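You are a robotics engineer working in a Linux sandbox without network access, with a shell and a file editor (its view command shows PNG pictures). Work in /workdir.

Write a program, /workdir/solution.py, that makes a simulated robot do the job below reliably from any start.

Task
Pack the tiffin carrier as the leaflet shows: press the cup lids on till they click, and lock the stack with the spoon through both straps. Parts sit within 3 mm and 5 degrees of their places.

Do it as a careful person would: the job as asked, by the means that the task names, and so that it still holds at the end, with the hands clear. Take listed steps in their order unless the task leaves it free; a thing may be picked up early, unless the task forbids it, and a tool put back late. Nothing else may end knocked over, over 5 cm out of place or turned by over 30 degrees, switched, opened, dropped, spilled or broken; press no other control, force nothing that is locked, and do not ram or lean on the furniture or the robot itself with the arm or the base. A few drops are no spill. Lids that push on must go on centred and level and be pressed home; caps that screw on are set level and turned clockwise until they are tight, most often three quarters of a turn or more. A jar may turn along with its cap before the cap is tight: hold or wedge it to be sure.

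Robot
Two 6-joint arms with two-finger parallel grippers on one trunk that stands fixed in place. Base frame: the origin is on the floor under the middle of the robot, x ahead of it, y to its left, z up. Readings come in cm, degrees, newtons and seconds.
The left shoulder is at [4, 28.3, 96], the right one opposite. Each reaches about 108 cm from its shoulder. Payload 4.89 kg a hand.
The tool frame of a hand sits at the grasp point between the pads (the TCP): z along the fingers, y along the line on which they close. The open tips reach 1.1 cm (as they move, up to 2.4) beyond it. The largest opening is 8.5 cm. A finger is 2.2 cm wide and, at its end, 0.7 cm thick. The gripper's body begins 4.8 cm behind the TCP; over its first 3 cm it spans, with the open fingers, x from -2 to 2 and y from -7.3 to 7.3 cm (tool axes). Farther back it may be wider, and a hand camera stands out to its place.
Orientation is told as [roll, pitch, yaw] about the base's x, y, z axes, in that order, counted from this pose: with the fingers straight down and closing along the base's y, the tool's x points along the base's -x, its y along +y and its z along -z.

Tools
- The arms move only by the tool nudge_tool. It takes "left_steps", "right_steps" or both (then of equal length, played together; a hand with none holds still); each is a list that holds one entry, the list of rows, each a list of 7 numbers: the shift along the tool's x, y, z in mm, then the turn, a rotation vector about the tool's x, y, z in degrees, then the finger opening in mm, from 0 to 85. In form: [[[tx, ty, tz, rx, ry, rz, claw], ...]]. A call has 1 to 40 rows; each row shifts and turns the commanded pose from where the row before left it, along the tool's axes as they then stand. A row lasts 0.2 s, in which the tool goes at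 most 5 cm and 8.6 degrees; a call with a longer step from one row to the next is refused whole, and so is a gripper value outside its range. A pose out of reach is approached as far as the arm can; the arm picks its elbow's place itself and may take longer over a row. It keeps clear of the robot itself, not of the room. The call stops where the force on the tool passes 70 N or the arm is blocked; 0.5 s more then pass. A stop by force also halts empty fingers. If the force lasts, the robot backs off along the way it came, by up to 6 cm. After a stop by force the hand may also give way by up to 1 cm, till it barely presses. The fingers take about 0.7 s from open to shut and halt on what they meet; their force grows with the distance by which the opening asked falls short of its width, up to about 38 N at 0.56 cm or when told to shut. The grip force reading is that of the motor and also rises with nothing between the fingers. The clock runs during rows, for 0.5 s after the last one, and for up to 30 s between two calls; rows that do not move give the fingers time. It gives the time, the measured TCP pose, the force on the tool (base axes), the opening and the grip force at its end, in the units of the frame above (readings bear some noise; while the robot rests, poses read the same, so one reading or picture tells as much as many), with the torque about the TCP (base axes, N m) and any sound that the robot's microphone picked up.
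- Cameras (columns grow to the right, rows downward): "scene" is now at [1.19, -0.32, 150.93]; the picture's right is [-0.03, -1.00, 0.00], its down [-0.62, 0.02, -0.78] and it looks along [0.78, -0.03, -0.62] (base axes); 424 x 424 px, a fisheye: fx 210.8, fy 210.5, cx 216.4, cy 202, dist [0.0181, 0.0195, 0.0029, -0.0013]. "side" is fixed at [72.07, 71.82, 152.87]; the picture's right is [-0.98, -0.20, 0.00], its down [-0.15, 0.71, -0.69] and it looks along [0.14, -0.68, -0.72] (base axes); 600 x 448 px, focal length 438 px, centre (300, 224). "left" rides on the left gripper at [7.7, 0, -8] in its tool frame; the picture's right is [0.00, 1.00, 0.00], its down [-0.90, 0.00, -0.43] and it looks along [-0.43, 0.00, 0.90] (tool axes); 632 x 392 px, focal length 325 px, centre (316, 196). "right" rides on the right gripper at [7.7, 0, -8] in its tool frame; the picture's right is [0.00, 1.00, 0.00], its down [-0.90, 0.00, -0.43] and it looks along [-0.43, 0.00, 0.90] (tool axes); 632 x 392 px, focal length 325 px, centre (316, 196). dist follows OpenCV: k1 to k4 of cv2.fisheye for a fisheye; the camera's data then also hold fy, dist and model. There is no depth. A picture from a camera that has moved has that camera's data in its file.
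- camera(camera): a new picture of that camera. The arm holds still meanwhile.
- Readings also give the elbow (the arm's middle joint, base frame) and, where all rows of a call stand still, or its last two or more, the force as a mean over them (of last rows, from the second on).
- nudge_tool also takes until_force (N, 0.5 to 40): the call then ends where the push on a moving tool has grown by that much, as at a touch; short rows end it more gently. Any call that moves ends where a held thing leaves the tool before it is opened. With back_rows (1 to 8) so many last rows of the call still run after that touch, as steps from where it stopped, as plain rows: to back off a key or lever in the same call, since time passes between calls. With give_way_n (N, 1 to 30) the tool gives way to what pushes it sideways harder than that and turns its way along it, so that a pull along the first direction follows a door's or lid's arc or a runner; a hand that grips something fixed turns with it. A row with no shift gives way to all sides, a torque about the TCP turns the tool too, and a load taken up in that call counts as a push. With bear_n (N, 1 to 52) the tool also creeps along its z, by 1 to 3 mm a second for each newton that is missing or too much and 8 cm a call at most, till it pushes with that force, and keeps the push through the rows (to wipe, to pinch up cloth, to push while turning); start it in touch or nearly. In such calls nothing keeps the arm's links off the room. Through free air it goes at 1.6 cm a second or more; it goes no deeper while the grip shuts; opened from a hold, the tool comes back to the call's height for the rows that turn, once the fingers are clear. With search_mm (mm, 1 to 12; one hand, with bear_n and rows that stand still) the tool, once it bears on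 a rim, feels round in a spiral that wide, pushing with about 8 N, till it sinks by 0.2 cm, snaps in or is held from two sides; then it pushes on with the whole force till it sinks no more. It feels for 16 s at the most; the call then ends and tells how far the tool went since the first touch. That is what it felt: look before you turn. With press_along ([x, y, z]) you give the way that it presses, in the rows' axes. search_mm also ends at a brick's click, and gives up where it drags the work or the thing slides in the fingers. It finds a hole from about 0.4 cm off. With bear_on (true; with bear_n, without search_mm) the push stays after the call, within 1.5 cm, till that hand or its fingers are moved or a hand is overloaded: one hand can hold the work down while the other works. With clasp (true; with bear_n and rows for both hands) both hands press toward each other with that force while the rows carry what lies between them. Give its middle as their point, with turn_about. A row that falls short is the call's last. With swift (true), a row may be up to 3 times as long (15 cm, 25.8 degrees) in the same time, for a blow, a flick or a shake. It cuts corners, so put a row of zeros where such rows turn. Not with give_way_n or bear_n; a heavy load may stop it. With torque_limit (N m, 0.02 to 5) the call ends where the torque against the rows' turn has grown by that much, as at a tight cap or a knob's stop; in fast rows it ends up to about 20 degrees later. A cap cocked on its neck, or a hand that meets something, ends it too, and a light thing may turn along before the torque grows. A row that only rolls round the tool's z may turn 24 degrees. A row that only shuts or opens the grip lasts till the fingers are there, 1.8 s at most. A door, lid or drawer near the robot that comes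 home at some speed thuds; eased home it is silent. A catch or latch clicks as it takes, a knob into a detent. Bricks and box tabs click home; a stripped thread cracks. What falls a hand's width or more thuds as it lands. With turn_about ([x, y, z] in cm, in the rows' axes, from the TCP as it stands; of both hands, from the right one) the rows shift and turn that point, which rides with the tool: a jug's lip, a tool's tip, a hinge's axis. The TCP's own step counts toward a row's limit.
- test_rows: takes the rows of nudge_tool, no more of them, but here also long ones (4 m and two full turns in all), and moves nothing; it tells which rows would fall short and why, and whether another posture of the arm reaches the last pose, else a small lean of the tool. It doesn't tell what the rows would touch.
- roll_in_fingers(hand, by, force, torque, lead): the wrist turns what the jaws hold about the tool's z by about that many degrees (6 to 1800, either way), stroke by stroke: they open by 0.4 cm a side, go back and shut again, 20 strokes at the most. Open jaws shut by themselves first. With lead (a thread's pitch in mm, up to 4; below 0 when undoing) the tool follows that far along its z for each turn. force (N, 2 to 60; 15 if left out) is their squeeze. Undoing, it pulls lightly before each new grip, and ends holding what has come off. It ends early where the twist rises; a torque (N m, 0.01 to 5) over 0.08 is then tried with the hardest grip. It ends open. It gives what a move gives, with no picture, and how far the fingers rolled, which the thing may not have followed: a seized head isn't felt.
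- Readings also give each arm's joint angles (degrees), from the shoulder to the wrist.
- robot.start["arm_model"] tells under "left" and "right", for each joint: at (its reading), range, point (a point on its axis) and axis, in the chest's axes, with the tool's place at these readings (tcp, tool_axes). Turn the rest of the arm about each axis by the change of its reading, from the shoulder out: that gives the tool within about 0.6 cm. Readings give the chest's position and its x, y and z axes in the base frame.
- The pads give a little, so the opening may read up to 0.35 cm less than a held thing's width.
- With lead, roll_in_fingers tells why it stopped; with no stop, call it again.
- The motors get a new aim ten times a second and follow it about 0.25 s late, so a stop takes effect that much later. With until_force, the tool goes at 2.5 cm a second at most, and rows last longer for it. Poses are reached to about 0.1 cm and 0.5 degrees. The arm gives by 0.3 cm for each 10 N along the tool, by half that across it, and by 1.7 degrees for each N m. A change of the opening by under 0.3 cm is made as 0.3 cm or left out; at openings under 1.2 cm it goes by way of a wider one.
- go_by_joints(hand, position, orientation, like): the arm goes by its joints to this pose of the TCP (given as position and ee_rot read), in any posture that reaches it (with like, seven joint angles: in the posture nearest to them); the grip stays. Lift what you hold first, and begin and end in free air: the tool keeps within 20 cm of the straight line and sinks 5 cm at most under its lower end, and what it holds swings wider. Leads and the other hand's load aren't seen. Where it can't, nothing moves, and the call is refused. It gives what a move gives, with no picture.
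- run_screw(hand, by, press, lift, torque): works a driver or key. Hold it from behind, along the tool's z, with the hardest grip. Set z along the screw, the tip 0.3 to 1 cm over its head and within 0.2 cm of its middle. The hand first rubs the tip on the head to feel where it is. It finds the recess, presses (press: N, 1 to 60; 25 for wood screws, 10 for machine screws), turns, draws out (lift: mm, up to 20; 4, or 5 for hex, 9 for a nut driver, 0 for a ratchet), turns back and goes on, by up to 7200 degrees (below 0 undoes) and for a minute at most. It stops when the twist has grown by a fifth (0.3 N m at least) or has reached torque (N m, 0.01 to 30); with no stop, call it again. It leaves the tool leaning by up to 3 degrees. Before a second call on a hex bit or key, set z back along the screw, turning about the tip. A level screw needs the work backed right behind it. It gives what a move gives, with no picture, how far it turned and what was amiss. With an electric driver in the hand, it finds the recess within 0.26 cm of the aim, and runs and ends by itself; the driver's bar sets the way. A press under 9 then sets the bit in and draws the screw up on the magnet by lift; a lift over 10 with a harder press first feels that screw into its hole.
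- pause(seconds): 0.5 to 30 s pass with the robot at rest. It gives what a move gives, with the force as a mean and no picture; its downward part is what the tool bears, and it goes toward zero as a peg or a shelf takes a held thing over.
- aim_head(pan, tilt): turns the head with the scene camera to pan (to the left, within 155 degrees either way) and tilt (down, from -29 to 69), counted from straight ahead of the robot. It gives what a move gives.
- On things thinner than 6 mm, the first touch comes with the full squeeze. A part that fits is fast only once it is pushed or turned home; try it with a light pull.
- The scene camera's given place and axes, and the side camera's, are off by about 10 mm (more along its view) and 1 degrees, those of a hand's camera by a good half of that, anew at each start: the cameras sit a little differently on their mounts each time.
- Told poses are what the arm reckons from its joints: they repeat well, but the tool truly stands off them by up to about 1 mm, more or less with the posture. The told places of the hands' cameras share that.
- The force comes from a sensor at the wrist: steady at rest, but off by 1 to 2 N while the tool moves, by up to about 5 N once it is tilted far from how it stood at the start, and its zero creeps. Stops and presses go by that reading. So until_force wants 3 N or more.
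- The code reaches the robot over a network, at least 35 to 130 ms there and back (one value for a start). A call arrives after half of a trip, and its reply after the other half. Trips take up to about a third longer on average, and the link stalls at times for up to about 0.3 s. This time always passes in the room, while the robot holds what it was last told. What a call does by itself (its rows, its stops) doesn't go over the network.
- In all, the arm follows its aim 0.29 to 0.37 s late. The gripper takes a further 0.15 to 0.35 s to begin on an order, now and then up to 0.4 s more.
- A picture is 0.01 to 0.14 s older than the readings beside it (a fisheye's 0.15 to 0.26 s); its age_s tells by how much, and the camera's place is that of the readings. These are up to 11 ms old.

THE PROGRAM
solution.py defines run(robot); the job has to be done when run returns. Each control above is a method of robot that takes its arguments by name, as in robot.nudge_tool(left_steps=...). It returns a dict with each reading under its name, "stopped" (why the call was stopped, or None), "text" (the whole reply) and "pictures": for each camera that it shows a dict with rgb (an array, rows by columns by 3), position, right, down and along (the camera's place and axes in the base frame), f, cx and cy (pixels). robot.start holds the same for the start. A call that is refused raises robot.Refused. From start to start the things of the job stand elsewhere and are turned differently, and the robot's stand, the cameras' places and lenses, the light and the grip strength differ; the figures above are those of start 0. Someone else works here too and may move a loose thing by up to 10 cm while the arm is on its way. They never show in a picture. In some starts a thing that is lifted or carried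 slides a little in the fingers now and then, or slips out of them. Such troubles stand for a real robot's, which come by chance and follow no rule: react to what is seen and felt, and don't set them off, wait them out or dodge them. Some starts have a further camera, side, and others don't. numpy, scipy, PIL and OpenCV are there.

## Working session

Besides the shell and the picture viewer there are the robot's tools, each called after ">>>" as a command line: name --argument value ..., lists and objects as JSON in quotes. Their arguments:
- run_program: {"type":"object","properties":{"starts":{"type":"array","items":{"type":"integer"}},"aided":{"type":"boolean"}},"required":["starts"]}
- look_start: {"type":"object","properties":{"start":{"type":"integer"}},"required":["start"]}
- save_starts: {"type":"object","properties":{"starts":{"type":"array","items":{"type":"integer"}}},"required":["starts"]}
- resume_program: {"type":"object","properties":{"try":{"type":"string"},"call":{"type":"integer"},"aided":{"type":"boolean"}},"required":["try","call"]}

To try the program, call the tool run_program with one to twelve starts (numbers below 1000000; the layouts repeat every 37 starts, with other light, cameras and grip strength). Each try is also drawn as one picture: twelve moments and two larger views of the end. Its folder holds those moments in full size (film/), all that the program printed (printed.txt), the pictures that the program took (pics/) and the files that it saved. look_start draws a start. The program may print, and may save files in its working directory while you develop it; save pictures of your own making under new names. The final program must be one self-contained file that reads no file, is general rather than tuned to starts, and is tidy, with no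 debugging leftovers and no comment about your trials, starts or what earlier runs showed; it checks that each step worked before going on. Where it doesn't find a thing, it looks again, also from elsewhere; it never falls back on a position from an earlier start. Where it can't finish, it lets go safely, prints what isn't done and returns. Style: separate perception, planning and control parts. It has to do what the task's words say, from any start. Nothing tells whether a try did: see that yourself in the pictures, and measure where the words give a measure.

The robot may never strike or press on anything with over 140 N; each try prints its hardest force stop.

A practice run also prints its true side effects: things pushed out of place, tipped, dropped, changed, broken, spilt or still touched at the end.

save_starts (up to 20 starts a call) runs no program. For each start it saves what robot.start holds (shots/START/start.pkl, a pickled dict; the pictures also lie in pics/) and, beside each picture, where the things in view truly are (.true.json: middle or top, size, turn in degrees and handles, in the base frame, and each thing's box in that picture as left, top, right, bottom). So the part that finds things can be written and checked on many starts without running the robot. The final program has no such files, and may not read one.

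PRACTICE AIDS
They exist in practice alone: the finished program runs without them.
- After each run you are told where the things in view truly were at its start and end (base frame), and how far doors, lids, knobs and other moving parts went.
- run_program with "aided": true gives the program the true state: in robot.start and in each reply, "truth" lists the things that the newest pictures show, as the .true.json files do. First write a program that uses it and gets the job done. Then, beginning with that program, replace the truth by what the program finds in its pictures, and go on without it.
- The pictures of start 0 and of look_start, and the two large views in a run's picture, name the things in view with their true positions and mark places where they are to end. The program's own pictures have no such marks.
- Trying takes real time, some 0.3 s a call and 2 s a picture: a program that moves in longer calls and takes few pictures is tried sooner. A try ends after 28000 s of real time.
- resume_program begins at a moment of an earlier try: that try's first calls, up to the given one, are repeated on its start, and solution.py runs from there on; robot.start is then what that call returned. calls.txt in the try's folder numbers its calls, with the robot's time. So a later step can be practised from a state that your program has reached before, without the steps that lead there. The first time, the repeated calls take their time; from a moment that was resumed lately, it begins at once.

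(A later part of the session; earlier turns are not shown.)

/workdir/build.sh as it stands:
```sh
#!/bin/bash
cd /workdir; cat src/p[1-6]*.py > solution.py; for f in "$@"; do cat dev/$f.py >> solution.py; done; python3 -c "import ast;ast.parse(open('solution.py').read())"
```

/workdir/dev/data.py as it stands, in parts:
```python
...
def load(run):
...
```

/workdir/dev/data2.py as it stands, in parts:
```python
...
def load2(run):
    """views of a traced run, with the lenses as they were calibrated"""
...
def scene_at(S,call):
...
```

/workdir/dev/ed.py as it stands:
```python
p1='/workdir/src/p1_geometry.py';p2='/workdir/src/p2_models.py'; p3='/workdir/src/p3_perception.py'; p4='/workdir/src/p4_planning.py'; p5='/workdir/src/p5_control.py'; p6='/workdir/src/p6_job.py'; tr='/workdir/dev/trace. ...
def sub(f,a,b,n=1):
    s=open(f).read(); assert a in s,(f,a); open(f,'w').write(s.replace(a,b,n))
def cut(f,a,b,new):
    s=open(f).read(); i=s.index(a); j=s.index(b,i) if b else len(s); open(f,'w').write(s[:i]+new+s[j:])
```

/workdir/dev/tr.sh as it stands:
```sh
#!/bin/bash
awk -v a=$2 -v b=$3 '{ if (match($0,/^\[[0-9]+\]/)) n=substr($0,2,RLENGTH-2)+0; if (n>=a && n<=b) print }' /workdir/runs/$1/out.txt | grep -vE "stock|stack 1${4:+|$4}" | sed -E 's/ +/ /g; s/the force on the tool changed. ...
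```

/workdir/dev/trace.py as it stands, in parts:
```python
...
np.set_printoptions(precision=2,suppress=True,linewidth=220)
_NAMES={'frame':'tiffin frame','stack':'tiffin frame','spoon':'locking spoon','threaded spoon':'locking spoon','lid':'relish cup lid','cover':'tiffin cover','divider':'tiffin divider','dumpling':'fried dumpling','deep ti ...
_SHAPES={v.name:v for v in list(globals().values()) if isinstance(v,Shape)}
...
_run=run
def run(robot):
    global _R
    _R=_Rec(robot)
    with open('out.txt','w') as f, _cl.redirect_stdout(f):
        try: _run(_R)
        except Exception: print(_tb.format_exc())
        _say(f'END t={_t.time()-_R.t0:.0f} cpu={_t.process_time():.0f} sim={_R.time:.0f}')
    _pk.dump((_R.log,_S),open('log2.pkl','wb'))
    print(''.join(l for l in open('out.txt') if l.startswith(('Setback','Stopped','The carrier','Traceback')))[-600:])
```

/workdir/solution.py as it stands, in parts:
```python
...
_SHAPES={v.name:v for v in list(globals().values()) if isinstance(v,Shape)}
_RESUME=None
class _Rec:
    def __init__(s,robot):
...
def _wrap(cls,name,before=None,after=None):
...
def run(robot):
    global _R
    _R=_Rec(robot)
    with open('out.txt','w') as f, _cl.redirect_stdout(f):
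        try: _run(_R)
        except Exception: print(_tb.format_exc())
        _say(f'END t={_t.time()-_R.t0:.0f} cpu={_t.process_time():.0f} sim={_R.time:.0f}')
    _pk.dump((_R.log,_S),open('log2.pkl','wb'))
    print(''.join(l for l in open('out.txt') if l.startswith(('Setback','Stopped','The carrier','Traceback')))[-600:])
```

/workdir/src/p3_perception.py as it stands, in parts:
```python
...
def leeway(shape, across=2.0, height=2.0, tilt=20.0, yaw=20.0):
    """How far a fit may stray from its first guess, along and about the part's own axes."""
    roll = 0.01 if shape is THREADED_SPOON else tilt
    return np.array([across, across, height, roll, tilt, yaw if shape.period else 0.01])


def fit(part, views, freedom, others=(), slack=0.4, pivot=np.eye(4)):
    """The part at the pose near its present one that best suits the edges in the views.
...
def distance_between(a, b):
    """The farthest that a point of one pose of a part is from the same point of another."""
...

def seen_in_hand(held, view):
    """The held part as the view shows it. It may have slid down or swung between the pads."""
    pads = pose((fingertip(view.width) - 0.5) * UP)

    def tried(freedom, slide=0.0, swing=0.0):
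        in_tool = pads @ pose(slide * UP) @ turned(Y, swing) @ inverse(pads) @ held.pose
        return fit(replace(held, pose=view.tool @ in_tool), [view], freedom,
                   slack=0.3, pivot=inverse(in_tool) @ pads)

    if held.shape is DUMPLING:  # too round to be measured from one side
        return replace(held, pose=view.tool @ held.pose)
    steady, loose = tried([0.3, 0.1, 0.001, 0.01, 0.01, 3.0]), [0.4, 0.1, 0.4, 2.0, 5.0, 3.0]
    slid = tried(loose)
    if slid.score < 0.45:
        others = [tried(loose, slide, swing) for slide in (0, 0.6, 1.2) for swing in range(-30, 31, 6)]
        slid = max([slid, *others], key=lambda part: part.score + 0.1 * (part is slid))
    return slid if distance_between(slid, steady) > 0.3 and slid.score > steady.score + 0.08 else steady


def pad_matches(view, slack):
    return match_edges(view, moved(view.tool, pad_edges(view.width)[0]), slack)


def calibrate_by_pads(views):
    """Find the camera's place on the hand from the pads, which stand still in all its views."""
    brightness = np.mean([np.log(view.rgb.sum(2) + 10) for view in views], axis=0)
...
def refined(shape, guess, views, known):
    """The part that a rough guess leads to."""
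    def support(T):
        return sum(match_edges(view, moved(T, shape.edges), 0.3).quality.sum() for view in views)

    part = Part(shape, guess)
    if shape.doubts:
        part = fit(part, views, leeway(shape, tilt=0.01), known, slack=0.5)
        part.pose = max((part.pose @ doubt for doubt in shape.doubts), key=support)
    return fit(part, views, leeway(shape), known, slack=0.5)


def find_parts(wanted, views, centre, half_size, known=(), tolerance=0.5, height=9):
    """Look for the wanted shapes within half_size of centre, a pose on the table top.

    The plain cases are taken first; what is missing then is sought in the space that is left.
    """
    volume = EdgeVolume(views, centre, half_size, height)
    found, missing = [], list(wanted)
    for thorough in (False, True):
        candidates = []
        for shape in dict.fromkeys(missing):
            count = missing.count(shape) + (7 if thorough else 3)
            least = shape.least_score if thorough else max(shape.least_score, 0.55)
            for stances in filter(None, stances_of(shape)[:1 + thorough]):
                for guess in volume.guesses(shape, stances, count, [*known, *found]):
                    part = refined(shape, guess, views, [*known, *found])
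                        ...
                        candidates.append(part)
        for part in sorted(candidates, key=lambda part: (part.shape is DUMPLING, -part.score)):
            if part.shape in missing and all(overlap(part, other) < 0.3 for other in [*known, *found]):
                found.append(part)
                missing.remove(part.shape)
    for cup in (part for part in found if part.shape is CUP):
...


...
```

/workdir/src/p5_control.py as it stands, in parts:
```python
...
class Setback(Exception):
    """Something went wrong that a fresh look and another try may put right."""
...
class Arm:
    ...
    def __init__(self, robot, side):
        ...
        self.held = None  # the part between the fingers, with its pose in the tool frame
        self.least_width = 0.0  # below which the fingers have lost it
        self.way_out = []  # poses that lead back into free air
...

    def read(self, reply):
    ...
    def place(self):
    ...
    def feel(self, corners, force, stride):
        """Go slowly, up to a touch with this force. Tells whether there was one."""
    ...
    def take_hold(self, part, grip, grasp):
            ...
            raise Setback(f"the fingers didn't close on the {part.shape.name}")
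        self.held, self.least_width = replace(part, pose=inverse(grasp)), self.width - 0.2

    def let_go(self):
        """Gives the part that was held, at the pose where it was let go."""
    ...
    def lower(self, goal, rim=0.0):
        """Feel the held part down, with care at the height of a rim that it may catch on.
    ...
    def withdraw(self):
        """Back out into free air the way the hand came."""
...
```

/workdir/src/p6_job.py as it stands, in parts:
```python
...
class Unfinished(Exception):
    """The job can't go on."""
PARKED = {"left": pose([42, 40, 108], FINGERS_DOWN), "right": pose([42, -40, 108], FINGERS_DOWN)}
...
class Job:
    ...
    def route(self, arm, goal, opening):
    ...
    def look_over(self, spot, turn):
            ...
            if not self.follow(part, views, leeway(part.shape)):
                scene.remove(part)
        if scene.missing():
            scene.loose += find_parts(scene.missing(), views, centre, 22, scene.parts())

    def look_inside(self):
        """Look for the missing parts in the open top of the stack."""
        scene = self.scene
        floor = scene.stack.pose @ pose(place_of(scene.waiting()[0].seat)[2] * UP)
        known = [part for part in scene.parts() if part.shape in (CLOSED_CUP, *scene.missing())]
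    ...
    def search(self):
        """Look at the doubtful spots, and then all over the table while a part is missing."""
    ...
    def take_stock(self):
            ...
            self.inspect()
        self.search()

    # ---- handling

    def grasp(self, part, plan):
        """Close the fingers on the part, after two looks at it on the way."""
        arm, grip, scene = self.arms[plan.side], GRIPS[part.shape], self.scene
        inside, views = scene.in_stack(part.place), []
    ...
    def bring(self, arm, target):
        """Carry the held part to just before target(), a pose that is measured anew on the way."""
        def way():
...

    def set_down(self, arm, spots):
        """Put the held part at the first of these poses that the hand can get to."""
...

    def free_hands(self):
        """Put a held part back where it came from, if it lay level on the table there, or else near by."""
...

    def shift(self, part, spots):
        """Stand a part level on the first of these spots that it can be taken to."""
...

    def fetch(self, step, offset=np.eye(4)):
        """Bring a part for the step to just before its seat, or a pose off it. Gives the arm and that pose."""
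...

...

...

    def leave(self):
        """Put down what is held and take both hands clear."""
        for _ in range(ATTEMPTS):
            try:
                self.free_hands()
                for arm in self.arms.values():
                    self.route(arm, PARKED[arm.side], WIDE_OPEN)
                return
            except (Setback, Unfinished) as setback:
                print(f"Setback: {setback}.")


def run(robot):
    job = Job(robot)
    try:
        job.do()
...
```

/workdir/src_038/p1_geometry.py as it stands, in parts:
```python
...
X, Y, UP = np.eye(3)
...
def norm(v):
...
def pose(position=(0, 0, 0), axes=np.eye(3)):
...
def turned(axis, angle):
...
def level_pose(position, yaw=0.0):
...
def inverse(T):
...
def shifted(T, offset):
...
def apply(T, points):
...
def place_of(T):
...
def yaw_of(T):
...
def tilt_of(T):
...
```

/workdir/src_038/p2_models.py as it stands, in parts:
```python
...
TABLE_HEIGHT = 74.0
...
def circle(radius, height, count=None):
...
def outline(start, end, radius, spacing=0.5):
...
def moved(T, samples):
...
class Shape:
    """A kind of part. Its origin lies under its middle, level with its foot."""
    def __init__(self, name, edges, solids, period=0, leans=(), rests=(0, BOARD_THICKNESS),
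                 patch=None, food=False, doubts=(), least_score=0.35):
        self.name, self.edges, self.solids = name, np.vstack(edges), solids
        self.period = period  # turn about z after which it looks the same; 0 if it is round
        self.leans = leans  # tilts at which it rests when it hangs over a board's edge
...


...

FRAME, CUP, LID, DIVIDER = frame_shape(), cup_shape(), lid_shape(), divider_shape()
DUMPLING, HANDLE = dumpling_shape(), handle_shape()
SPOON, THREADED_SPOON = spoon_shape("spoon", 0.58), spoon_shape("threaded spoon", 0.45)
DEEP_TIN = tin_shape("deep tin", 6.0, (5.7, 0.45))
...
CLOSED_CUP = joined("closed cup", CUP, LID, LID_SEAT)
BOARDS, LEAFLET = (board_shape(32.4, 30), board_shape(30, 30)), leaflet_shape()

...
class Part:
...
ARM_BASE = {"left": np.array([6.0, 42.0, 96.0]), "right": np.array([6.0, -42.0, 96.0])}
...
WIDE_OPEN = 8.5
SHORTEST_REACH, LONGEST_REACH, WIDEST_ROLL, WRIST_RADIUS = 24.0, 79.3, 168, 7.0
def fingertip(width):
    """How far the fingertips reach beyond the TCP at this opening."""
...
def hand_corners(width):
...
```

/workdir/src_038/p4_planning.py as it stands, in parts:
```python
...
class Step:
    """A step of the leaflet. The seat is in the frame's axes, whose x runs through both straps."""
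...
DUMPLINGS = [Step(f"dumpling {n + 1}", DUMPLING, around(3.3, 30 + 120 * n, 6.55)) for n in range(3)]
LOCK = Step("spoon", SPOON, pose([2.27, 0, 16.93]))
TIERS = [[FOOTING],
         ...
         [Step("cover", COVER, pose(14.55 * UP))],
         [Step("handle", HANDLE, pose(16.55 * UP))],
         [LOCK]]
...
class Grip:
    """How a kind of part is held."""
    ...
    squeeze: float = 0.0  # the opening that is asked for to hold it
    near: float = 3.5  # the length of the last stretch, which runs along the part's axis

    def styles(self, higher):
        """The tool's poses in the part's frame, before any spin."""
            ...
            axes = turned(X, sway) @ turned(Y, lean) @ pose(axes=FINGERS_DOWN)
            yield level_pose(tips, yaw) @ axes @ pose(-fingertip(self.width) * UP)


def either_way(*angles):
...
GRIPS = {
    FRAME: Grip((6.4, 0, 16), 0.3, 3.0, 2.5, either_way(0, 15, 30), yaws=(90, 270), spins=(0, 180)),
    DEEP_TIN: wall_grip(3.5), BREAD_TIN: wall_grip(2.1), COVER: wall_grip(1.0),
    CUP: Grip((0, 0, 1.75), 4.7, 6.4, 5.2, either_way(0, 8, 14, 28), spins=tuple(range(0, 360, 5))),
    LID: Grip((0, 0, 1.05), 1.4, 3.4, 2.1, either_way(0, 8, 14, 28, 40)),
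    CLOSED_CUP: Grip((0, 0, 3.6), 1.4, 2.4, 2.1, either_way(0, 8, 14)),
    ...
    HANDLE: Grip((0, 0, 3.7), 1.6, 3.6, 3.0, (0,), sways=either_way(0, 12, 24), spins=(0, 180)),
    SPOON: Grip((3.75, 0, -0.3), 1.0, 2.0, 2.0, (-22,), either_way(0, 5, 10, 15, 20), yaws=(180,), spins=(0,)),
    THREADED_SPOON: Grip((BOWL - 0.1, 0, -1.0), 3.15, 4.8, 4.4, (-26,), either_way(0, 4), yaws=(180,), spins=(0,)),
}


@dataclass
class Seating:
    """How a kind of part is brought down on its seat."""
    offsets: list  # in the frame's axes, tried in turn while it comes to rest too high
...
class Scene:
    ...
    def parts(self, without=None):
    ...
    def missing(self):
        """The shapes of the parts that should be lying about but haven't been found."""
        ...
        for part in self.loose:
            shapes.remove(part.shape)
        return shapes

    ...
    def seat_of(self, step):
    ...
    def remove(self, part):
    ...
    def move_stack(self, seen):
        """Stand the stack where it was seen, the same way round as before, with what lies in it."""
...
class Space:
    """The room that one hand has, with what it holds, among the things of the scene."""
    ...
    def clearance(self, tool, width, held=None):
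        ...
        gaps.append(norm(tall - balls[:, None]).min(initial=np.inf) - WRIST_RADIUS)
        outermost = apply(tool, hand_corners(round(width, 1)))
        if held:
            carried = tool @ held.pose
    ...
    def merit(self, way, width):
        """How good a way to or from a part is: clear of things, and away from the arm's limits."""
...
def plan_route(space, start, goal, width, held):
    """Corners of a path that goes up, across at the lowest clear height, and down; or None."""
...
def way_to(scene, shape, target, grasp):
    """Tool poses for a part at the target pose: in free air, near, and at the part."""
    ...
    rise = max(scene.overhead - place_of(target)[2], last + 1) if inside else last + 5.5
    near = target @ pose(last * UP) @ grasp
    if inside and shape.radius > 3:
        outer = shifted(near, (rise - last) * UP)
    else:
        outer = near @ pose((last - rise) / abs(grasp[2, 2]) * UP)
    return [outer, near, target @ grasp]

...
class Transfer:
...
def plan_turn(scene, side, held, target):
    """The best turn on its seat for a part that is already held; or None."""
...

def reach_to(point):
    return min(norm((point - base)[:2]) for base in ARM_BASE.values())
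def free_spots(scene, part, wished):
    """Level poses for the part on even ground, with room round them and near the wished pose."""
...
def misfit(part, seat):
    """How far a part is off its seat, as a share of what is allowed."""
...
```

```bash
cd /workdir; cat > /tmp/e1.py <<'E'
exec(open('/workdir/dev/ed.py').read())
# models
sub(p2,'''                 patch=None, food=False, doubts=(), least_score=0.35):
        self.name, self.edges, self.solids = name, np.vstack(edges), solids
''','''                 patch=None, food=False, doubts=(), least_score=0.35, kind=None):
        self.name, self.edges, self.solids = name, np.vstack(edges), solids
        self.kind = kind or self  # the upright shape, if this is one that has fallen over
''')
sub(p2,'''

FRAME, CUP, LID, DIVIDER =''','''

def resting(shape, T):
    """T, shifted so that the shape stands centred on the origin with its lowest point there."""
    points = apply(T, shape.surface)
    low, high = points.min(0), points.max(0)
    return shifted(T, -np.append((low + high)[:2] / 2, low[2]))


def fallen(name, kind, tilt, edges, **options):
    """The shape of a part that has tipped over by this angle, and then shows these edges."""
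    T = resting(kind, turned(Y, tilt))
    solids = [replace(solid, frame=T @ solid.frame) for solid in kind.solids]
    return Shape(name, [moved(T, np.vstack(edges))], solids, kind=kind, least_score=0.45, **options)


FRAME, CUP, LID, DIVIDER =''')
sub(p2,'''BOARDS, LEAFLET =''','''CUP_EDGES = [circle(2.35, 3), circle(2.04, 3), circle(2.04, 1.8), circle(2.35, 0.2), circle(2.15, 0),
             outline(0.2 * UP, 3 * UP, 2.35)]
LYING_CUP = fallen("lying cup", CUP, 90, CUP_EDGES, period=360)
UPTURNED_CUP = fallen("upturned cup", CUP, 180, CUP_EDGES, leans=[25], patch=circle(0.8, 3.1))
UPTURNED_LID = fallen("upturned lid", LID, 180, [circle(2.46, 0.5), circle(1.8, 0)], leans=[20, 37, 55])
FALLEN = [LYING_CUP, UPTURNED_CUP, UPTURNED_LID]
BOARDS, LEAFLET =''')
# perception
sub(p3,"roll = 0.01 if shape is THREADED_SPOON else tilt","roll = 0.01 if shape in (THREADED_SPOON, LYING_CUP) else tilt")
cut(p3,'def seen_in_hand(','def pad_matches','''def seen_in_hand(held, view):
    """The held part as the view shows it. It may have swung between the pads, or slid down."""
    pads = pose((fingertip(view.width) - 0.5) * UP)

    def tried(freedom, swing=0.0, slide=0.0):
        in_tool = pads @ pose(slide * UP) @ turned(Y, swing) @ inverse(pads) @ held.pose
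        return fit(replace(held, pose=view.tool @ in_tool), [view], freedom,
                   slack=0.3, pivot=inverse(in_tool) @ pads)

    unmoved = replace(held, pose=view.tool @ held.pose)
    if held.shape is DUMPLING:  # too round to be measured from one side
        return unmoved
    slim = held.shape is SPOON  # so that a small swing or slide can't be told from none
    steady, loose = tried([0.3, 0.1, 0.001, 0.01, 0.01, 3.0]), [0.4, 0.1, 0.001 if slim else 0.4, 2.0, 5.0, 3.0]
    slid = tried(loose)
    if slid.score < 0.45:
        slides = (0, 0.6, 1.2) if slid.score < 0.3 and not slim else (0,)
        others = [tried(loose, swing, slide) for slide in slides for swing in range(-30, 31, 6)]
        slid = max([slid, *others], key=lambda part: part.score + 0.1 * (part is slid))
    if distance_between(slid, steady) > (1.1 if slim else 0.3) and slid.score > max(steady.score + 0.08, 0.4):
        return slid
    return steady if steady.score > 0.3 else unmoved


''')
sub(p3,'''    return fit(part, views, leeway(shape), known, slack=0.5)
''','''    ways_round = [part.pose @ turned(UP, yaw) for yaw in ((0, 180) if shape is LYING_CUP else (0,))]
    return max((fit(Part(shape, T), views, leeway(shape), known, slack=0.5) for T in ways_round),
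               key=lambda part: part.score)
''')
sub(p3,'''    The plain cases are taken first; what is missing then is sought in the space that is left.
''','''    The plain cases are taken first. What is missing then is sought in the space that is left,
    also leaning or fallen over.
''')
sub(p3,'''        for shape in dict.fromkeys(missing):
            count = missing.count(shape) + (7 if thorough else 3)
''','''        for shape in [*dict.fromkeys(missing), *(shape for shape in FALLEN if thorough and shape.kind in missing)]:
            count = missing.count(shape) + (7 if thorough else 3)
''')
sub(p3,'''            if part.shape in missing and all(''','''            if part.shape.kind in missing and all(''')
sub(p3,"missing.remove(part.shape)","missing.remove(part.shape.kind)")
# planning
sub(p4,'''    near: float = 3.5  # the length of the last stretch, which runs along the part's axis
''','''    near: float = 3.5  # the length of the last stretch, which runs along the part's axis
    depth: float = 0.0  # by which the fingers reach past the point given for their tips
''')
sub(p4,"pose(-fingertip(self.width) * UP)","pose((self.depth - fingertip(self.width)) * UP)")
sub(p4,'''yaws=(180,), spins=(0,)),
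}
''','''yaws=(180,), spins=(0,)),
    LYING_CUP: Grip((0.5, 0, 2.35), 4.7, 6.4, 5.8, either_way(0, 35, 45, 55), yaws=(0, 180), spins=(0,), depth=1),
    UPTURNED_CUP: Grip((0, 0, 1.6), 4.7, 6.4, 5.8, either_way(0, 35, 45, 55), depth=1),
    UPTURNED_LID: Grip((0, 0, 1.55), 4.9, 6.4, 6.4, either_way(0, 25, 48, 55, 62, 75), depth=1),
}
# The turns about its y that bring a fallen part nearer to upright, the best first. A lid drops the rest of the way.
RIGHTING = {LYING_CUP: [-90], UPTURNED_CUP: either_way(90), UPTURNED_LID: [140, -140, 120, -120, 108, -108]}
''')
sub(p4,"shapes.remove(part.shape)","shapes.remove(part.shape.kind)")
sub(p4,'''        outermost = apply(tool, hand_corners(round(width, 1)))
''','''        outermost = np.vstack([apply(tool, hand_corners(round(width, 1))), balls - WRIST_RADIUS * UP])
''')
sub(p4,'''    near = target @ pose(last * UP) @ grasp
    if inside and shape.radius > 3:
        outer = shifted(near, (rise - last) * UP)
    else:
        outer = near @ pose((last - rise) / abs(grasp[2, 2]) * UP)
''','''    axis = target[:3, 2] if tilt_of(target) < 60 and shape.kind is shape else UP
    near = shifted(target @ grasp, last * axis)
    if inside and shape.radius > 3:
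        outer = shifted(near, (rise - last) * UP)
    else:
        outer = near @ pose((last - rise) / max(abs(near[:3, 2] @ axis), 0.5) * UP)
''')
sub(p4,'''def reach_to(point):''','''def plan_righting(scene, sides, part):
    """How to take a fallen part and where to let it go, turned toward upright; or None."""
    grip, spots = GRIPS[part.shape], free_spots(scene, part, part.pose)
    for side in sorted(sides, key=lambda side: norm(part.place - ARM_BASE[side])):
        space = Space(scene, side, without=part)

        def rated(where, grasp, width):
            return space.merit(way_to(scene, part.shape, where, grasp), width)

        takes = []
        for style in grip.styles(0):
            grasps = [turned(UP, spin) @ style for spin in grip.spins]
            takes.append((style, *max(((rated(part.pose, grasp, grip.opening), grasp) for grasp in grasps),
                                      key=lambda take: take[0])))
        for swing in RIGHTING[part.shape]:
            tipped, plans = resting(part.shape, turned(Y, swing)), []
            for spot, (style, take, grasp) in itertools.product(spots, takes):
                if take > 0 and tilt_of(tipped @ style) > 110:
                    for target in (spot @ turned(UP, yaw) @ tipped for yaw in range(0, 360, 30)):
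                        put = rated(target, style, grip.release)
                        transfer = Transfer(side, grasp, 0, min(take, put) + 0.2 * (take + put))
                        plans += [(transfer, target @ style @ inverse(grasp))] * bool(put > 0)
            if plans:
                return max(plans, key=lambda plan: plan[0].merit)
    return None


def reach_to(point):''')
sub(p4,'''LOCK = Step(''','''CROWN = Step("handle", HANDLE, pose(16.55 * UP))
LOCK = Step(''')
sub(p4,'''[Step("handle", HANDLE, pose(16.55 * UP))]''','[CROWN]')
# control
sub(p5,'''        self.least_width = 0.0''','''        self.as_taken = None  # that pose when the fingers closed
        self.least_width = 0.0''')
sub(p5,'''        self.held, self.least_width = replace(part, pose=inverse(grasp)), self.width - 0.2
''','''        self.as_taken, self.least_width = inverse(grasp), self.width - 0.2
        self.held = replace(part, pose=self.as_taken)
''')
# job
sub(p6,'''                scene.remove(part)
        self.stack_views = views
''','''                scene.remove(part)
        handle = scene.packed.get(CROWN)
        if handle and misfit(handle, scene.seat_of(CROWN)) < 2.5:  # it hides the straps that it sits on
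            seen = handle.pose
            scene.move_stack(replace(scene.stack, pose=level_pose(scene.stack.place, yaw_of(seen))))
            handle.pose = seen
        self.stack_views = views
''')
sub(p6,'''        self.search()

    # ---- handling''','''        self.search()
        for part in self.scene.loose:
            if part.shape in FALLEN:
                self.stand_up(part)
                raise Setback(f"the {part.shape.kind.name} had fallen over")

    # ---- handling''')
cut(p6,'    def set_down(','    def free_hands','''    def put(self, arm, target):
        """Set the held part down at a pose on the table and take the hand away. Gives the part."""
        self.bring(arm, lambda: target)
        arm.lower(target @ inverse(arm.held.pose))
        part = arm.let_go()
        arm.withdraw()
        return part

    def set_down(self, arm, spots):
        """Put the held part at the first of these poses that the hand can get to."""
        for in_hand, spot in itertools.product((arm.held.pose, arm.as_taken), spots):
            arm.held.pose = in_hand
            turn = plan_turn(self.scene, arm.side, arm.held, spot)
            if turn is not None:
                return self.scene.loose.append(self.put(arm, spot @ turned(UP, turn)))
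        raise Unfinished(f"there is no free place for the {arm.held.shape.name}")

''')
sub(p6,'''    def fetch(self''','''    def stand_up(self, part):
        """Turn a fallen part toward upright and leave it to be found anew; or take it to where there is room."""
        plan = plan_righting(self.scene, self.ready, part)
        if plan is None:
            return self.shift(part, free_spots(self.scene, part, self.scene.table))
        transfer, target = plan
        self.origin = self.put(self.grasp(part, transfer), target).pose

    def fetch(self''')
cut(p6,'    def leave(self):','def run(robot)','''    def leave(self):
        """Put down what is held, straight below the hand if there is no better place, and take both hands clear."""
        for _ in range(3):
            with contextlib.suppress(Setback, Unfinished):
                self.free_hands()
        for arm in self.arms.values():
            with contextlib.suppress(Setback):
                if arm.held:
                    arm.way_out = [arm.pose]
                    arm.feel([shifted(arm.pose, (TABLE_HEIGHT - arm.place[2]) * UP)], 3.5, 0.25)
                    arm.let_go()
                self.route(arm, PARKED[arm.side], WIDE_OPEN)


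''')
sub(tr,"'handle':'tiffin handle'}","'handle':'tiffin handle','lying cup':'relish cup','upturned cup':'relish cup','upturned lid':'relish cup lid'}")
E
python /tmp/e1.py && cat > dev/t_fall2.py <<'E'
exec(open('/workdir/dev/data2.py').read())
for run,ii,p,kind in (('038_start4',range(224,233,2),[65.8,-26.7,74],CUP),('038_start14',range(407,416,2),[75.5,-31.3,74],LID)):
    log,S,idx,view=load2('/workdir/runs/'+run); V=[view(i) for i in ii]; sc=scene_at(S,ii[0])
    gone=min([q for q in sc.loose if q.shape is kind],key=lambda q:norm(q.place-p)); sc.remove(gone)
    t=time.time(); F=find_parts([kind],V,level_pose(np.add(p,[3,2,0]),yaw_of(sc.table)),22,sc.parts()); print([(f.shape.name,round(f.score,2),f.place,round(yaw_of(f.pose)),round(tilt_of(f.pose))) for f in F],round(time.time()-t,1))
    sc.loose+=F; t=time.time(); r=plan_righting(sc,['left','right'],F[0]); print(round(time.time()-t,1))
    if r:
        tr_,T=r; A,B=F[0].pose@tr_.grasp,T@tr_.grasp; print(tr_.side,round(tr_.merit,2),'take',place_of(A),A[:3,2],A[:3,0],'put',place_of(B),B[:3,2],B[:3,0],'tilt',tilt_of(T))
        sp=Space(sc,tr_.side,without=F[0]); H=Part(F[0].shape,inverse(tr_.grasp))
        R=plan_route(sp,way_to(sc,F[0].shape,F[0].pose,tr_.grasp)[0],way_to(sc,F[0].shape,T,tr_.grasp)[1],4.7,H); print([place_of(c) for c in R])
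E
OMP_NUM_THREADS=1 python dev/t_fall2.py
```

```text
[('lying cup', np.float64(0.61), array([ 65.74, -26.54,  75.52]), 107, 1)] 1.4
3.7
right 1.01 take [ 65.41 -25.46  79.18] [ 0.16 -0.54 -0.82] [ 0.24 -0.79  0.57] put [ 69.21 -23.32  78.27] [ 0.78  0.24 -0.57] [-0.55 -0.17 -0.82] tilt 89.99999999990999
[array([ 69.21, -23.32,  88.18]), array([ 69.21, -23.32,  81.77])]
[('upturned lid', np.float64(0.63), array([ 75.45, -31.24,  75.69]), 0, 0)] 0.9
3.8
right 0.97 take [ 74.54 -31.07  78.38] [ 0.81 -0.14 -0.58] [-0.57  0.09 -0.82] put [ 75.86 -46.73  78.03] [-0.    0.91 -0.42] [-0.    0.42  0.91] tilt 119.99999999981384
[array([ 75.86, -46.73,  87.38]), array([ 75.86, -46.73,  81.53])]
```

```bash
cd /workdir; cat > dev/resume.sh <<'E'
#!/bin/bash
# resume.sh "RUN:CALL RUN:CALL ..." [extra dev files]: build with the states that the runs had at those calls
cd /workdir; r=$1; shift 1; ./build.sh trace "$@"
python3 - $r >> solution.py <<'P'
import sys,pickle
D={}
for a in sys.argv[1:]:
    run,c=a.split(':'); c=int(c); log,S=pickle.load(open(f'/workdir/runs/{run}/log2.pkl','rb'))
    t=[r['time_s'] for _,_,r in log[:c+1] if 'time_s' in r][-1]
    D[float(t)]=[s[1] for s in S if s[0]==c][-1]
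print('_RESUMES='+repr(D))
P
E
python - <<'E'
exec(open('/workdir/dev/ed.py').read())
sub(tr,"_RESUME=None\n","_RESUME=None; _RESUMES={}\n")
sub(tr,"""    global _R
    _R=_Rec(robot)
""","""    global _R,_RESUME
    _R=_Rec(robot); t=robot.start.get('time_s',1e9)
    if _RESUMES and t>0: _RESUME=_RESUMES[min(_RESUMES,key=lambda k:abs(k-t))]
""")
E
grep -B6 -m1 "slipped" runs/038_start4/out.txt | cut -c1-120;  grep -B6 -m1 "slipped" runs/038_start14/out.txt | cut -c1-120; grep -n "stock" runs/038_start16/out.txt | tail -3; grep "stock" runs/038_start22/out.txt | tail -3; tail -3 runs/038_start4/calls.txt | cut -c1-150; python - <<'E'
import pickle
log,S=pickle.load(open('/workdir/runs/038_start4/log2.pkl','rb')); print([ (n,r.get('time_s')) for n,k,r in log[200:206]])
E
```

```text
[176]    stack 3 stack s0.57 tilt 0.0/0 err [-0.03  0.09 -0.  ] yaw -0.3
[176]   SEAT green relish s0.84 off [-0.04 -0.08 -0.17] tilt 0.2 yaw 0.0 misfit 0.35 true [ 0.05 -0.    0.  ] 0
[176]   stock
[176] PICK cup [ 66.   -29.15  75.6 ] right slant 14 merit 0.73 t=336 sim=382
[181]    follow 2 True cup s0.77 tilt 0.0/0 err [-0.03  0.15 -0.  ] raw s0.80 z 75.55 t 0.4
[186]    REPLY stopped in row 6 (right hand): the held thing left the tool; the commanded pose is now the measured one t
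Setback: the cup slipped out of the fingers.
[387]   SEAT green relish s0.65 off [ 0.13 -0.01  0.02] tilt 0.2 yaw 0.0 misfit 0.44 true [ 0.15 -0.    0.  ] 0
[387]   SEAT red relish s0.62 off [ 0.03 -0.07  0.03] tilt 0.1 yaw -0.0 misfit 0.25 true [ 0.06 -0.    0.  ] 0
[387]   stock
[387] PICK lid [ 78.61 -32.21  75.6 ] right slant 14 merit 0.67 t=631 sim=934
[392]    follow 2 True lid s0.74 tilt 0.0/0 err [-0.04  0.04  0.  ] raw s0.75 z 75.63 t 0.1
[398]    REPLY stopped in row 3 (right hand): the held thing left the tool; the commanded pose is now the measured one t
Setback: the lid slipped out of the fingers.
198:[613]   stock
199:[613]   stock
209:[646]   stock
[644]   stock
[687]   stock
[687]   stock
345 671.7 s nudge_tool
346 675.2 s nudge_tool
347 676.5 s nudge_tool
[('camera', None), ('nudge_tool', 434.5), ('camera', None), ('nudge_tool', 437.6), ('camera', None), ('nudge_tool', 447.4)]
```

```bash
cd /workdir; dev/tr.sh 038_start4 186 234 | cut -c1-150; tail -2 runs/038_start4/calls.txt; grep -c . runs/038_start4/calls.txt; sed -n '1,3p;200,206p' runs/038_start4/calls.txt
```

```text
[186] REPLY stopped in row 6 (right hand): the held thing left the tool; the commanded pose is now the measured one thud
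Setback: the cup slipped out of the fingers.
[193] stack 3 stack s0.58 tilt 0.0/0 err [-0.02 0.08 -0. ] yaw -0.4
[193] SEAT green relish s0.84 off [-0.04 -0.07 -0.16] tilt 0.1 yaw 0.0 misfit 0.34 true [ 0.05 -0. 0. ] 0
[193] look over [ 66.5 -29.05 97.65] ['cup']
[204] now missing [] cup s0.71 tilt 0.6/0 err [-0.03 0.09 -0.13]
[204] PICK cup [ 66.87 -31.31 75.47] right slant 14 merit 0.73 t=375 sim=438
[209] follow 2 True cup s0.77 tilt 0.0/0 err [-0.03 0.09 -0. ] raw s0.79 z 75.55 t 0.4
[214] REPLY stopped in row 5 (right hand): the held thing left the tool; the commanded pose is now the measured one 
Setback: the cup slipped out of the fingers.
[221] stack 3 stack s0.57 tilt 0.0/0 err [-0.02 0.08 -0.02] yaw -0.5
[221] SEAT green relish s0.83 off [-0.04 -0.08 -0.16] tilt 0.1 yaw 0.0 misfit 0.32 true [ 0.05 -0. 0. ] 0
[221] look over [ 67.09 -30.95 96.2 ] ['cup']
[232] now missing ['cup'] spoon s0.75 tilt 0.4/0 err [ 0.01 0.19 -0.24] yaw 0.1
[232] look over [ 66.87 -31.31 75.6 ] ['cup']
346 675.2 s nudge_tool
347 676.5 s nudge_tool
347
1 3.0 s nudge_tool
2 4.3 s nudge_tool
3 9.0 s nudge_tool
200 431.6 s camera
201 434.5 s nudge_tool
202 434.6 s camera
203 437.6 s nudge_tool
204 437.7 s camera
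205 447.4 s nudge_tool
206 448.9 s nudge_tool
```

```bash
cd /workdir; dev/resume.sh "038_start4:204 038_start14:387 038_start16:613 038_start22:687"; python -c "import solution" && echo ok
```

```text
ok
```

>>> resume_program --try "038_start4" --call 204 --aided true

```text
start 4: the program ran to its end; ended at 1928 s after 621 calls; force stops 0; side effects: none; picture: runs/039_start4/film.png
truly, at the start (base frame, cm): tiffin frame middle [88.1, -3.3, 83.2], turned -159.0 degrees; deep tiffin tin middle [64.6, 11.1, 78.6], turned 64.0 degrees; tiffin cover middle [67.0, 39.9, 76.4], turned -11.0 degrees; flatbread tin middle [89.7, 35.5, 77.4], turned -143.0 degrees; relish cup middle [66.0, -21.5, 77.1], turned 90.0 degrees; tiffin divider middle [73.1, -47.9, 77.4], turned -140.0 degrees; fried dumpling middle [88.8, -47.6, 77.4], turned -110.0 degrees; relish cup middle [66.0, -29.3, 77.1], turned 90.0 degrees; deep tiffin tin middle [86.8, 15.4, 78.6], turned 88.0 degrees; fried dumpling middle [80.9, -27.8, 77.4], turned 130.0 degrees; tiffin handle middle [87.5, -26.5, 79.1], turned -90.0 degrees; relish cup middle [66.0, -37.1, 77.1], turned 90.0 degrees; fried dumpling middle [87.2, -40.6, 77.4], turned 117.0 degrees; locking spoon middle [93.3, -29.9, 76.7], turned -90.0 degrees; relish cup lid middle [80.9, -17.1, 76.0], turned -9.0 degrees; relish cup lid middle [73.7, -29.3, 76.7], turned 90.0 degrees
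truly, at the end (base frame, cm): tiffin frame middle [70.5, -6.0, 83.2], turned -90.0 degrees; deep tiffin tin middle [70.6, -6.0, 77.4], turned 5.0 degrees; tiffin cover middle [70.4, -5.9, 89.5], turned -70.0 degrees; flatbread tin middle [70.4, -5.9, 87.2], turned -175.0 degrees; relish cup middle [73.6, -6.0, 76.4], turned 62.0 degrees; tiffin divider middle [71.9, -5.9, 82.2], turned -90.0 degrees; fried dumpling middle [67.3, -6.0, 82.2], turned -69.0 degrees; relish cup middle [68.9, -3.3, 76.4], turned 23.0 degrees; deep tiffin tin middle [70.5, -6.0, 82.9], turned 69.0 degrees; fried dumpling middle [72.2, -9.0, 82.2], turned 72.0 degrees; tiffin handle middle [70.5, -5.9, 93.3], turned -90.0 degrees; relish cup middle [69.0, -8.6, 76.4], turned 157.0 degrees; fried dumpling middle [72.3, -3.1, 82.2], turned -167.0 degrees; locking spoon middle [70.5, -8.3, 90.9], turned -91.0 degrees; relish cup lid middle [69.0, -8.6, 78.6], turned 114.0 degrees; relish cup lid middle [73.6, -6.0, 78.6], turned 133.0 degrees
Setback: the cup slipped out of the fingers.
The carrier is packed and locked.
```

```bash
cd /workdir; dev/tr.sh 039_start4 0 90 "stack|SEAT" | cut -c1-150
```

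```text
[7] PICK cup [ 66.87 -31.31 75.47] right slant 14 merit 0.73 t=10 sim=450
[13] follow 2 True cup s0.78 tilt 0.0/0 err [-0.03 0.1 -0. ] raw s0.81 z 75.54 t 0.3
[18] REPLY stopped in row 5 (right hand): the held thing left the tool; the commanded pose is now the measured one 
Setback: the cup slipped out of the fingers.
[25] look over [ 67.12 -30.97 96.33] ['cup']
[36] now missing [] cup s0.68 tilt 0.2/0 err [-0.06 0.16 -0.13]
[36] PICK cup [ 66.94 -27.94 75.47] right slant 14 merit 0.73 t=36 sim=505
[41] follow 2 True cup s0.78 tilt 0.0/0 err [-0.09 0.13 -0. ] raw s0.80 z 75.54 t 0.2
[49] held cup s0.55 tilt 0.3/1 err [-0.03 0.12 0.1 ] moved [ 0.05 -0. 0. 0. 0. 0.13]
[53] held cup s0.63 tilt 0.3/1 err [-0.04 0.13 0.14] moved [ 0.01 0.01 0. -0. 0. -0.26]
[56] lowered 0.16 miss [0.04 0.02 0.16] F [ 0.9 -0.4 0.5] w 4.67
[70] PICK cup [ 66.01 -36.91 75.6 ] right slant 14 merit 0.74 t=72 sim=588
[75] follow 2 True cup s0.81 tilt 0.0/0 err [ 0. 0.16 -0. ] raw s0.83 z 75.57 t 0.2
[83] held cup s0.67 tilt 0.1/0 err [-0.02 0.16 -0.15] moved [-0.07 -0. 0. 0. -0. 0.23]
[87] held cup s0.70 tilt 0.4/0 err [-0.09 0.07 -0.1 ] moved [ 0.01 0.01 -0. 0. -0. 0.21]
[90] lowered -0.13 miss [ 0.03 0.01 -0.13] F [ 0.2 -0.9 1.8] w 4.71
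```

```bash
cd /workdir; sed -i "s/run,c=a.split(':'); c=int(c);/run,c,*c0=a.split(':'); c=int(c); c0=int(c0[0]) if c0 else c;/; s/if s\[0\]==c\]\[-1\]/if s[0]==c0][-1]/" dev/resume.sh; cat > dev/stop4.py <<'E'
_N=[0]
def _cnt(j,r,m):
    _N[0]+=1
    if _N[0]>=_MAXSTOCK: raise Unfinished('dev stop')
_MAXSTOCK=4
_wrap(Job,'take_stock',after=_cnt)
E
dev/tr.sh 038_start14 398 416 | cut -c1-120; dev/resume.sh "038_start4:221:204 038_start14:405:387 038_start16:613 038_start22:687" dev/stop4.py; tail -12 solution.py | cut -c1-100
```

```text
[398] REPLY stopped in row 3 (right hand): the held thing left the tool; the commanded pose is now the measured one thud
Setback: the lid slipped out of the fingers.
[405] stack 3 stack s0.54 tilt 0.0/0 err [-0.02 -0. 0.17] yaw -0.2
[405] SEAT yellow relish s0.75 off [ 0.08 -0.02 0.09] tilt 0.8 yaw -0.0 misfit 0.27 true [0.09 0. 0. ] 0
[405] SEAT green relish s0.62 off [ 0.12 -0.01 0.03] tilt 0.6 yaw 0.0 misfit 0.39 true [ 0.15 -0. 0. ] 0
[405] SEAT red relish s0.61 off [ 0.03 -0.11 0.02] tilt 0.6 yaw 0.0 misfit 0.37 true [ 0.06 -0. 0. ] 0
[405] look over [ 76.35 -27.42 100.06] ['lid']
[415] now missing ['lid'] spoon s0.74 tilt 2.9/0 err [-0.06 0.04 -0. ] yaw -0.4
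[415] look over [ 78.66 -32.16 75.6 ] ['lid']
_run=run
def run(robot):
    global _R,_RESUME
    _R=_Rec(robot); t=robot.start.get('time_s',1e9)
    if _RESUMES and t>0: _RESUME=_RESUMES[min(_RESUMES,key=lambda k:abs(k-t))]
    with open('out.txt','w') as f, _cl.redirect_stdout(f):
        try: _run(_R)
        except Exception: print(_tb.format_exc())
        _say(f'END t={_t.time()-_R.t0:.0f} cpu={_t.process_time():.0f} sim={_R.time:.0f}')
    _pk.dump((_R.log,_S),open('log2.pkl','wb'))
    print(''.join(l for l in open('out.txt') if l.startswith(('Setback','Stopped','The carrier','Tra
_RESUMES={475.8: {'boards': [[[0.999994714629914, -0.003251263175569288, 0.0, 79.46942662764438], [0cat: dev/dev/stop4.py.py: No such file or directory
```

>>> resume_program --try "038_start4" --call 221 --aided true

```text
start 4: the program ran to its end; ended at 2031 s after 687 calls; force stops 0; side effects: none; picture: runs/040_start4/film.png
truly, at the start (base frame, cm): tiffin frame middle [88.1, -3.3, 83.2], turned -159.0 degrees; deep tiffin tin middle [64.6, 11.1, 78.6], turned 64.0 degrees; tiffin cover middle [67.0, 39.9, 76.4], turned -11.0 degrees; flatbread tin middle [89.7, 35.5, 77.4], turned -143.0 degrees; relish cup middle [66.0, -21.5, 77.1], turned 90.0 degrees; tiffin divider middle [73.1, -47.9, 77.4], turned -140.0 degrees; fried dumpling middle [88.8, -47.6, 77.4], turned -110.0 degrees; relish cup middle [66.0, -29.3, 77.1], turned 90.0 degrees; deep tiffin tin middle [86.8, 15.4, 78.6], turned 88.0 degrees; fried dumpling middle [80.9, -27.8, 77.4], turned 130.0 degrees; tiffin handle middle [87.5, -26.5, 79.1], turned -90.0 degrees; relish cup middle [66.0, -37.1, 77.1], turned 90.0 degrees; fried dumpling middle [87.2, -40.6, 77.4],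 turned 117.0 degrees; locking spoon middle [93.3, -29.9, 76.7], turned -90.0 degrees; relish cup lid middle [80.9, -17.1, 76.0], turned -9.0 degrees; relish cup lid middle [73.7, -29.3, 76.7], turned 90.0 degrees
truly, at the end (base frame, cm): tiffin frame middle [70.5, -6.0, 83.2], turned -89.0 degrees; deep tiffin tin middle [70.6, -6.0, 77.4], turned 5.0 degrees; tiffin cover middle [70.5, -6.1, 89.5], turned -70.0 degrees; flatbread tin middle [70.5, -6.1, 87.2], turned -171.0 degrees; relish cup middle [73.6, -6.0, 76.4], turned 61.0 degrees; tiffin divider middle [71.9, -6.0, 82.2], turned -89.0 degrees; fried dumpling middle [67.3, -6.1, 82.2], turned -72.0 degrees; relish cup middle [69.0, -3.3, 76.4], turned 44.0 degrees; deep tiffin tin middle [70.5, -6.1, 82.9], turned 68.0 degrees; fried dumpling middle [72.3, -8.9, 82.2], turned 73.0 degrees; tiffin handle middle [70.6, -6.1, 93.3], turned -89.0 degrees; relish cup middle [69.0, -8.6, 76.4], turned 167.0 degrees; fried dumpling middle [72.2, -3.1, 82.2], turned -169.0 degrees; locking spoon middle [70.5, -8.3, 90.9], turned -89.0 degrees; relish cup lid middle [69.0, -8.6, 78.6], turned 142.0 degrees; relish cup lid middle [73.6, -6.0, 78.6], turned 81.0 degrees
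Setback: the cup isn't where it was.
Setback: the cup slipped out of the fingers.
Setback: the divider won't go down.
The carrier is packed and locked.
```

>>> resume_program --try "038_start14" --call 405 --aided true

```text
start 14: the program ran to its end; ended at 2308 s after 622 calls; force stops 0; side effects: none; picture: runs/041_start14/film.png
truly, at the start (base frame, cm): tiffin frame middle [85.1, -17.1, 83.2], turned 125.0 degrees; deep tiffin tin middle [72.1, 1.6, 78.6], turned -165.0 degrees; tiffin cover middle [71.6, 28.5, 76.6], turned 33.0 degrees; flatbread tin middle [90.7, 26.6, 77.4], turned -22.0 degrees; relish cup middle [71.0, -31.9, 77.1], turned 88.0 degrees; tiffin divider middle [88.8, -52.5, 77.4], turned -2.0 degrees; fried dumpling middle [85.9, -32.1, 77.4], turned 88.0 degrees; relish cup middle [70.6, -39.7, 77.1], turned 88.0 degrees; deep tiffin tin middle [91.2, 4.6, 78.6], turned 75.0 degrees; fried dumpling middle [85.6, -38.9, 77.4], turned 128.0 degrees; tiffin handle middle [92.2, -37.8, 79.1], turned -92.0 degrees; relish cup middle [70.2, -50.8, 77.1], turned 88.0 degrees; fried dumpling middle [85.3, -45.6, 77.4], turned 168.0 degrees; locking spoon middle [97.9, -41.6, 76.7], turned -92.0 degrees; relish cup lid middle [78.7, -32.2, 76.7], turned 88.0 degrees; relish cup lid middle [77.9, -42.3, 76.7], turned 13.0 degrees
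truly, at the end (base frame, cm): tiffin frame middle [74.7, -16.4, 83.2], turned 91.0 degrees; deep tiffin tin middle [74.7, -16.5, 77.4], turned 108.0 degrees; tiffin cover middle [74.8, -16.5, 89.5], turned 57.0 degrees; flatbread tin middle [74.8, -16.4, 87.2], turned 2.0 degrees; relish cup middle [77.8, -16.5, 76.4], turned 69.0 degrees; tiffin divider middle [74.0, -15.2, 82.2], turned 31.0 degrees; fried dumpling middle [71.5, -16.4, 82.2], turned 91.0 degrees; relish cup middle [73.1, -13.8, 76.4], turned -9.0 degrees; deep tiffin tin middle [74.7, -16.4, 82.9], turned 79.0 degrees; fried dumpling middle [76.2, -13.6, 82.3], turned -51.0 degrees; tiffin handle middle [74.7, -16.4, 93.3], turned 91.0 degrees; relish cup middle [73.2, -19.2, 76.4], turned 167.0 degrees; fried dumpling middle [76.3, -19.2, 82.2], turned 146.0 degrees; locking spoon middle [74.7, -18.8, 90.9], turned -90.0 degrees; relish cup lid middle [73.2, -19.2, 78.6], turned -87.0 degrees; relish cup lid middle [77.8, -16.5, 78.6], turned 66.0 degrees
Setback: the lid isn't where it was.
Setback: the lid had fallen over.
Setback: the fingers didn't close on the dumpling.
Setback: the handle slipped out of the fingers.
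The carrier is packed and locked.
```

```bash
cd /workdir; dev/tr.sh 040_start4 0 60 "stack|SEAT" | cut -c1-130;  grep -B14 "won't go down" runs/040_start4/out.txt | cut -c1-140; echo; dev/tr.sh 041_start14 0 75 "stack|SEAT" | cut -c1-150; grep -B3 -A12 "didn't close" runs/041_start14/out.txt | grep -vE "stack|SEAT|stock"| cut -c1-140
```

```text
[8] PICK cup [ 66.87 -31.31 75.47] right slant 14 merit 0.73 t=11 sim=489
[11] follow 1 False cup s0.71 tilt 0.6/0 err [-0.93 -2.21 -0.13] raw s0.04 z 75.48 t 0.6
Setback: the cup isn't where it was.
[19] look over [ 68.16 -29.9 88.51] ['cup']
[30] now missing [] cup s0.69 tilt 0.9/0 err [-0.1 0.13 -0.15]
[30] PICK cup [ 67.7 -28.97 75.45] right slant 14 merit 0.73 t=32 sim=530
[35] follow 2 True cup s0.81 tilt 0.0/0 err [-0.06 0.13 -0. ] raw s0.84 z 75.53 t 0.4
[43] held cup s0.66 tilt 0.2/1 err [-0.02 0.18 0.03] moved [ 0.1 0. 0. -0. -0. -0.13]
[47] held cup s0.71 tilt 0.5/0 err [-0.06 0.2 -0.02] moved [-0. 0.01 0. -0. -0. -0.39]
[50] lowered 0.05 miss [0.04 0.04 0.05] F [ 1.1 -0.4 0.5] w 4.71
[338]    lowered 1.74 miss [0.04 0.02 1.74] F [0.9 0.6 0.3] w 1.29
[340]    held divider s0.69 tilt 36.0/36 err [-0.63 -0.32  0.7 ] yaw -8.2 moved [-1.3  -0.01  0.44  1.38 35.94  2.96]
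[343]    lowered 5.33 miss [0.01 0.04 5.33] F [0.  3.6 0.2] w 1.29
[345]    held divider s0.67 tilt 0.2/1 err [ 0.03  0.17 -0.21] yaw 0.7 moved [-0.01  0.   -0.    0.    0.    0.18]
[348]    lowered 5.21 miss [0.04 0.06 5.21] F [-0.4  2.4 -1. ] w 1.29
[350]    held divider s0.63 tilt 0.5/1 err [ 0.07  0.17 -0.13] yaw -0.2 moved [-0.02  0.   -0.   -0.    0.    0.58]
[353]    lowered 5.30 miss [-0.    0.03  5.3 ] F [-0.2  2.7 -1. ] w 1.29
[355]    held divider s0.63 tilt 0.2/0 err [ 0.03  0.22 -0.13] yaw 0.3 moved [-0.01  0.01 -0.   -0.    0.   -0.03]
[358]    lowered 5.49 miss [-0.08  0.08  5.49] F [ 0.   3.7 -0.1] w 1.29
[360]    held divider s0.64 tilt 0.2/0 err [ 0.05  0.21 -0.19] yaw -0.1 moved [ 0.    0.01 -0.   -0.    0.   -0.14]
[363]    lowered 5.24 miss [ 0.04 -0.    5.24] F [-0.6  2.2 -0.9] w 1.29
[365]    held divider s0.63 tilt 0.3/1 err [ 0.02  0.19 -0.16] yaw -0.3 moved [ 0.   -0.   -0.   -0.    0.    0.14]
[368]    lowered 5.32 miss [-0.    0.02  5.32] F [-0.4  2.1 -0.6] w 1.29
[370]    held divider s0.63 tilt 0.2/0 err [ 0.08  0.19 -0.11] yaw -0.2 moved [-0.   -0.   -0.   -0.    0.   -0.05]
Setback: the divider won't go down.

[6] PICK lid [ 78.61 -32.21 75.6 ] right slant 14 merit 0.68 t=8 sim=984
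[9] follow 1 False lid s0.66 tilt 0.0/180 err [ 3.11 -0.91 0. ] raw s0.08 z 75.60 t 0.0
Setback: the lid isn't where it was.
[16] look over [ 76.65 -32.04 88.14] ['lid']
[26] now missing [] upturned lid s0.67 tilt 0.7/180 err [-0.06 0.06 0.04]
[26] PICK upturned lid [ 75.44 -31.24 75.64] right slant 55 merit 0.96 t=29 sim=1024
[31] follow 2 True upturned lid s0.62 tilt 0.0/180 err [0.11 0.12 0. ] raw s0.68 z 75.66 t 0.2
[39] held upturned lid s0.50 tilt 119.9/60 err [0.01 1.05 1.64] moved [-0.02 -0. 0. 0. -0. -0.24]
[42] lowered -0.05 miss [ 0. -0.01 -0.05] F [ 1.5 -0.2 5.2] w 4.88
Setback: the lid had fallen over.
[46] look over [ 75.94 -56.66 86.21] ['lid']
[57] now missing [] lid s0.62 tilt 0.5/0 err [-0.03 0.02 0.07]
[57] PICK lid [ 75.87 -46.88 75.67] right slant 14 merit 0.69 t=62 sim=1095
[62] follow 2 True lid s0.68 tilt 0.0/0 err [ 0. 0.07 -0. ] raw s0.68 z 75.60 t 0.1
[70] held lid s0.51 tilt 0.2/0 err [-0.02 0.05 -0.02] moved [ 0.01 -0.01 -0. 0. -0. -0.09]
[74] held lid s0.49 tilt 0.5/1 err [-0.05 0.04 -0.01] moved [-0. 0.01 -0. 0. -0. -0.14]
[278] PICK dumpling [ 85.54 -38.81  75.6 ] right slant 12 merit 0.40 t=271 sim=1585
[283]    follow 2 True dumpling s0.65 tilt 0.0/0 err [-0.05  0.13  0.  ] raw s0.68 z 75.68 t 0.0
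[288]    REPLY stopped in row 2 (right hand): the held thing left the tool; the commanded pose is now the measured one 
Setback: the fingers didn't close on the dumpling.
[298] look over [ 85.09 -39.    78.95] []
[309]    now missing [] spoon s0.75 tilt 0.0/0 err [-0.07  0.12  0.  ] yaw -0.6
[309] PICK dumpling [ 85.54 -38.83  75.6 ] right slant 12 merit 0.40 t=296 sim=1643
[314]    follow 2 True dumpling s0.65 tilt 0.0/0 err [-0.05  0.13  0.  ] raw s0.68 z 75.67 t 0.0
[319]    REPLY stopped in row 2 (right hand): the held thing left the tool; the commanded pose is now the measured one 
[323]    held dumpling s0.65 tilt 0.3 at [ 75.31 -15.3   94.  ] moved [-0.  0.  0.  0. -0.  0.]
[327]    held dumpling s0.65 tilt 0.2 at [ 76.22 -13.53  84.01] moved [-0. -0. -0.  0.  0.  0.]
```

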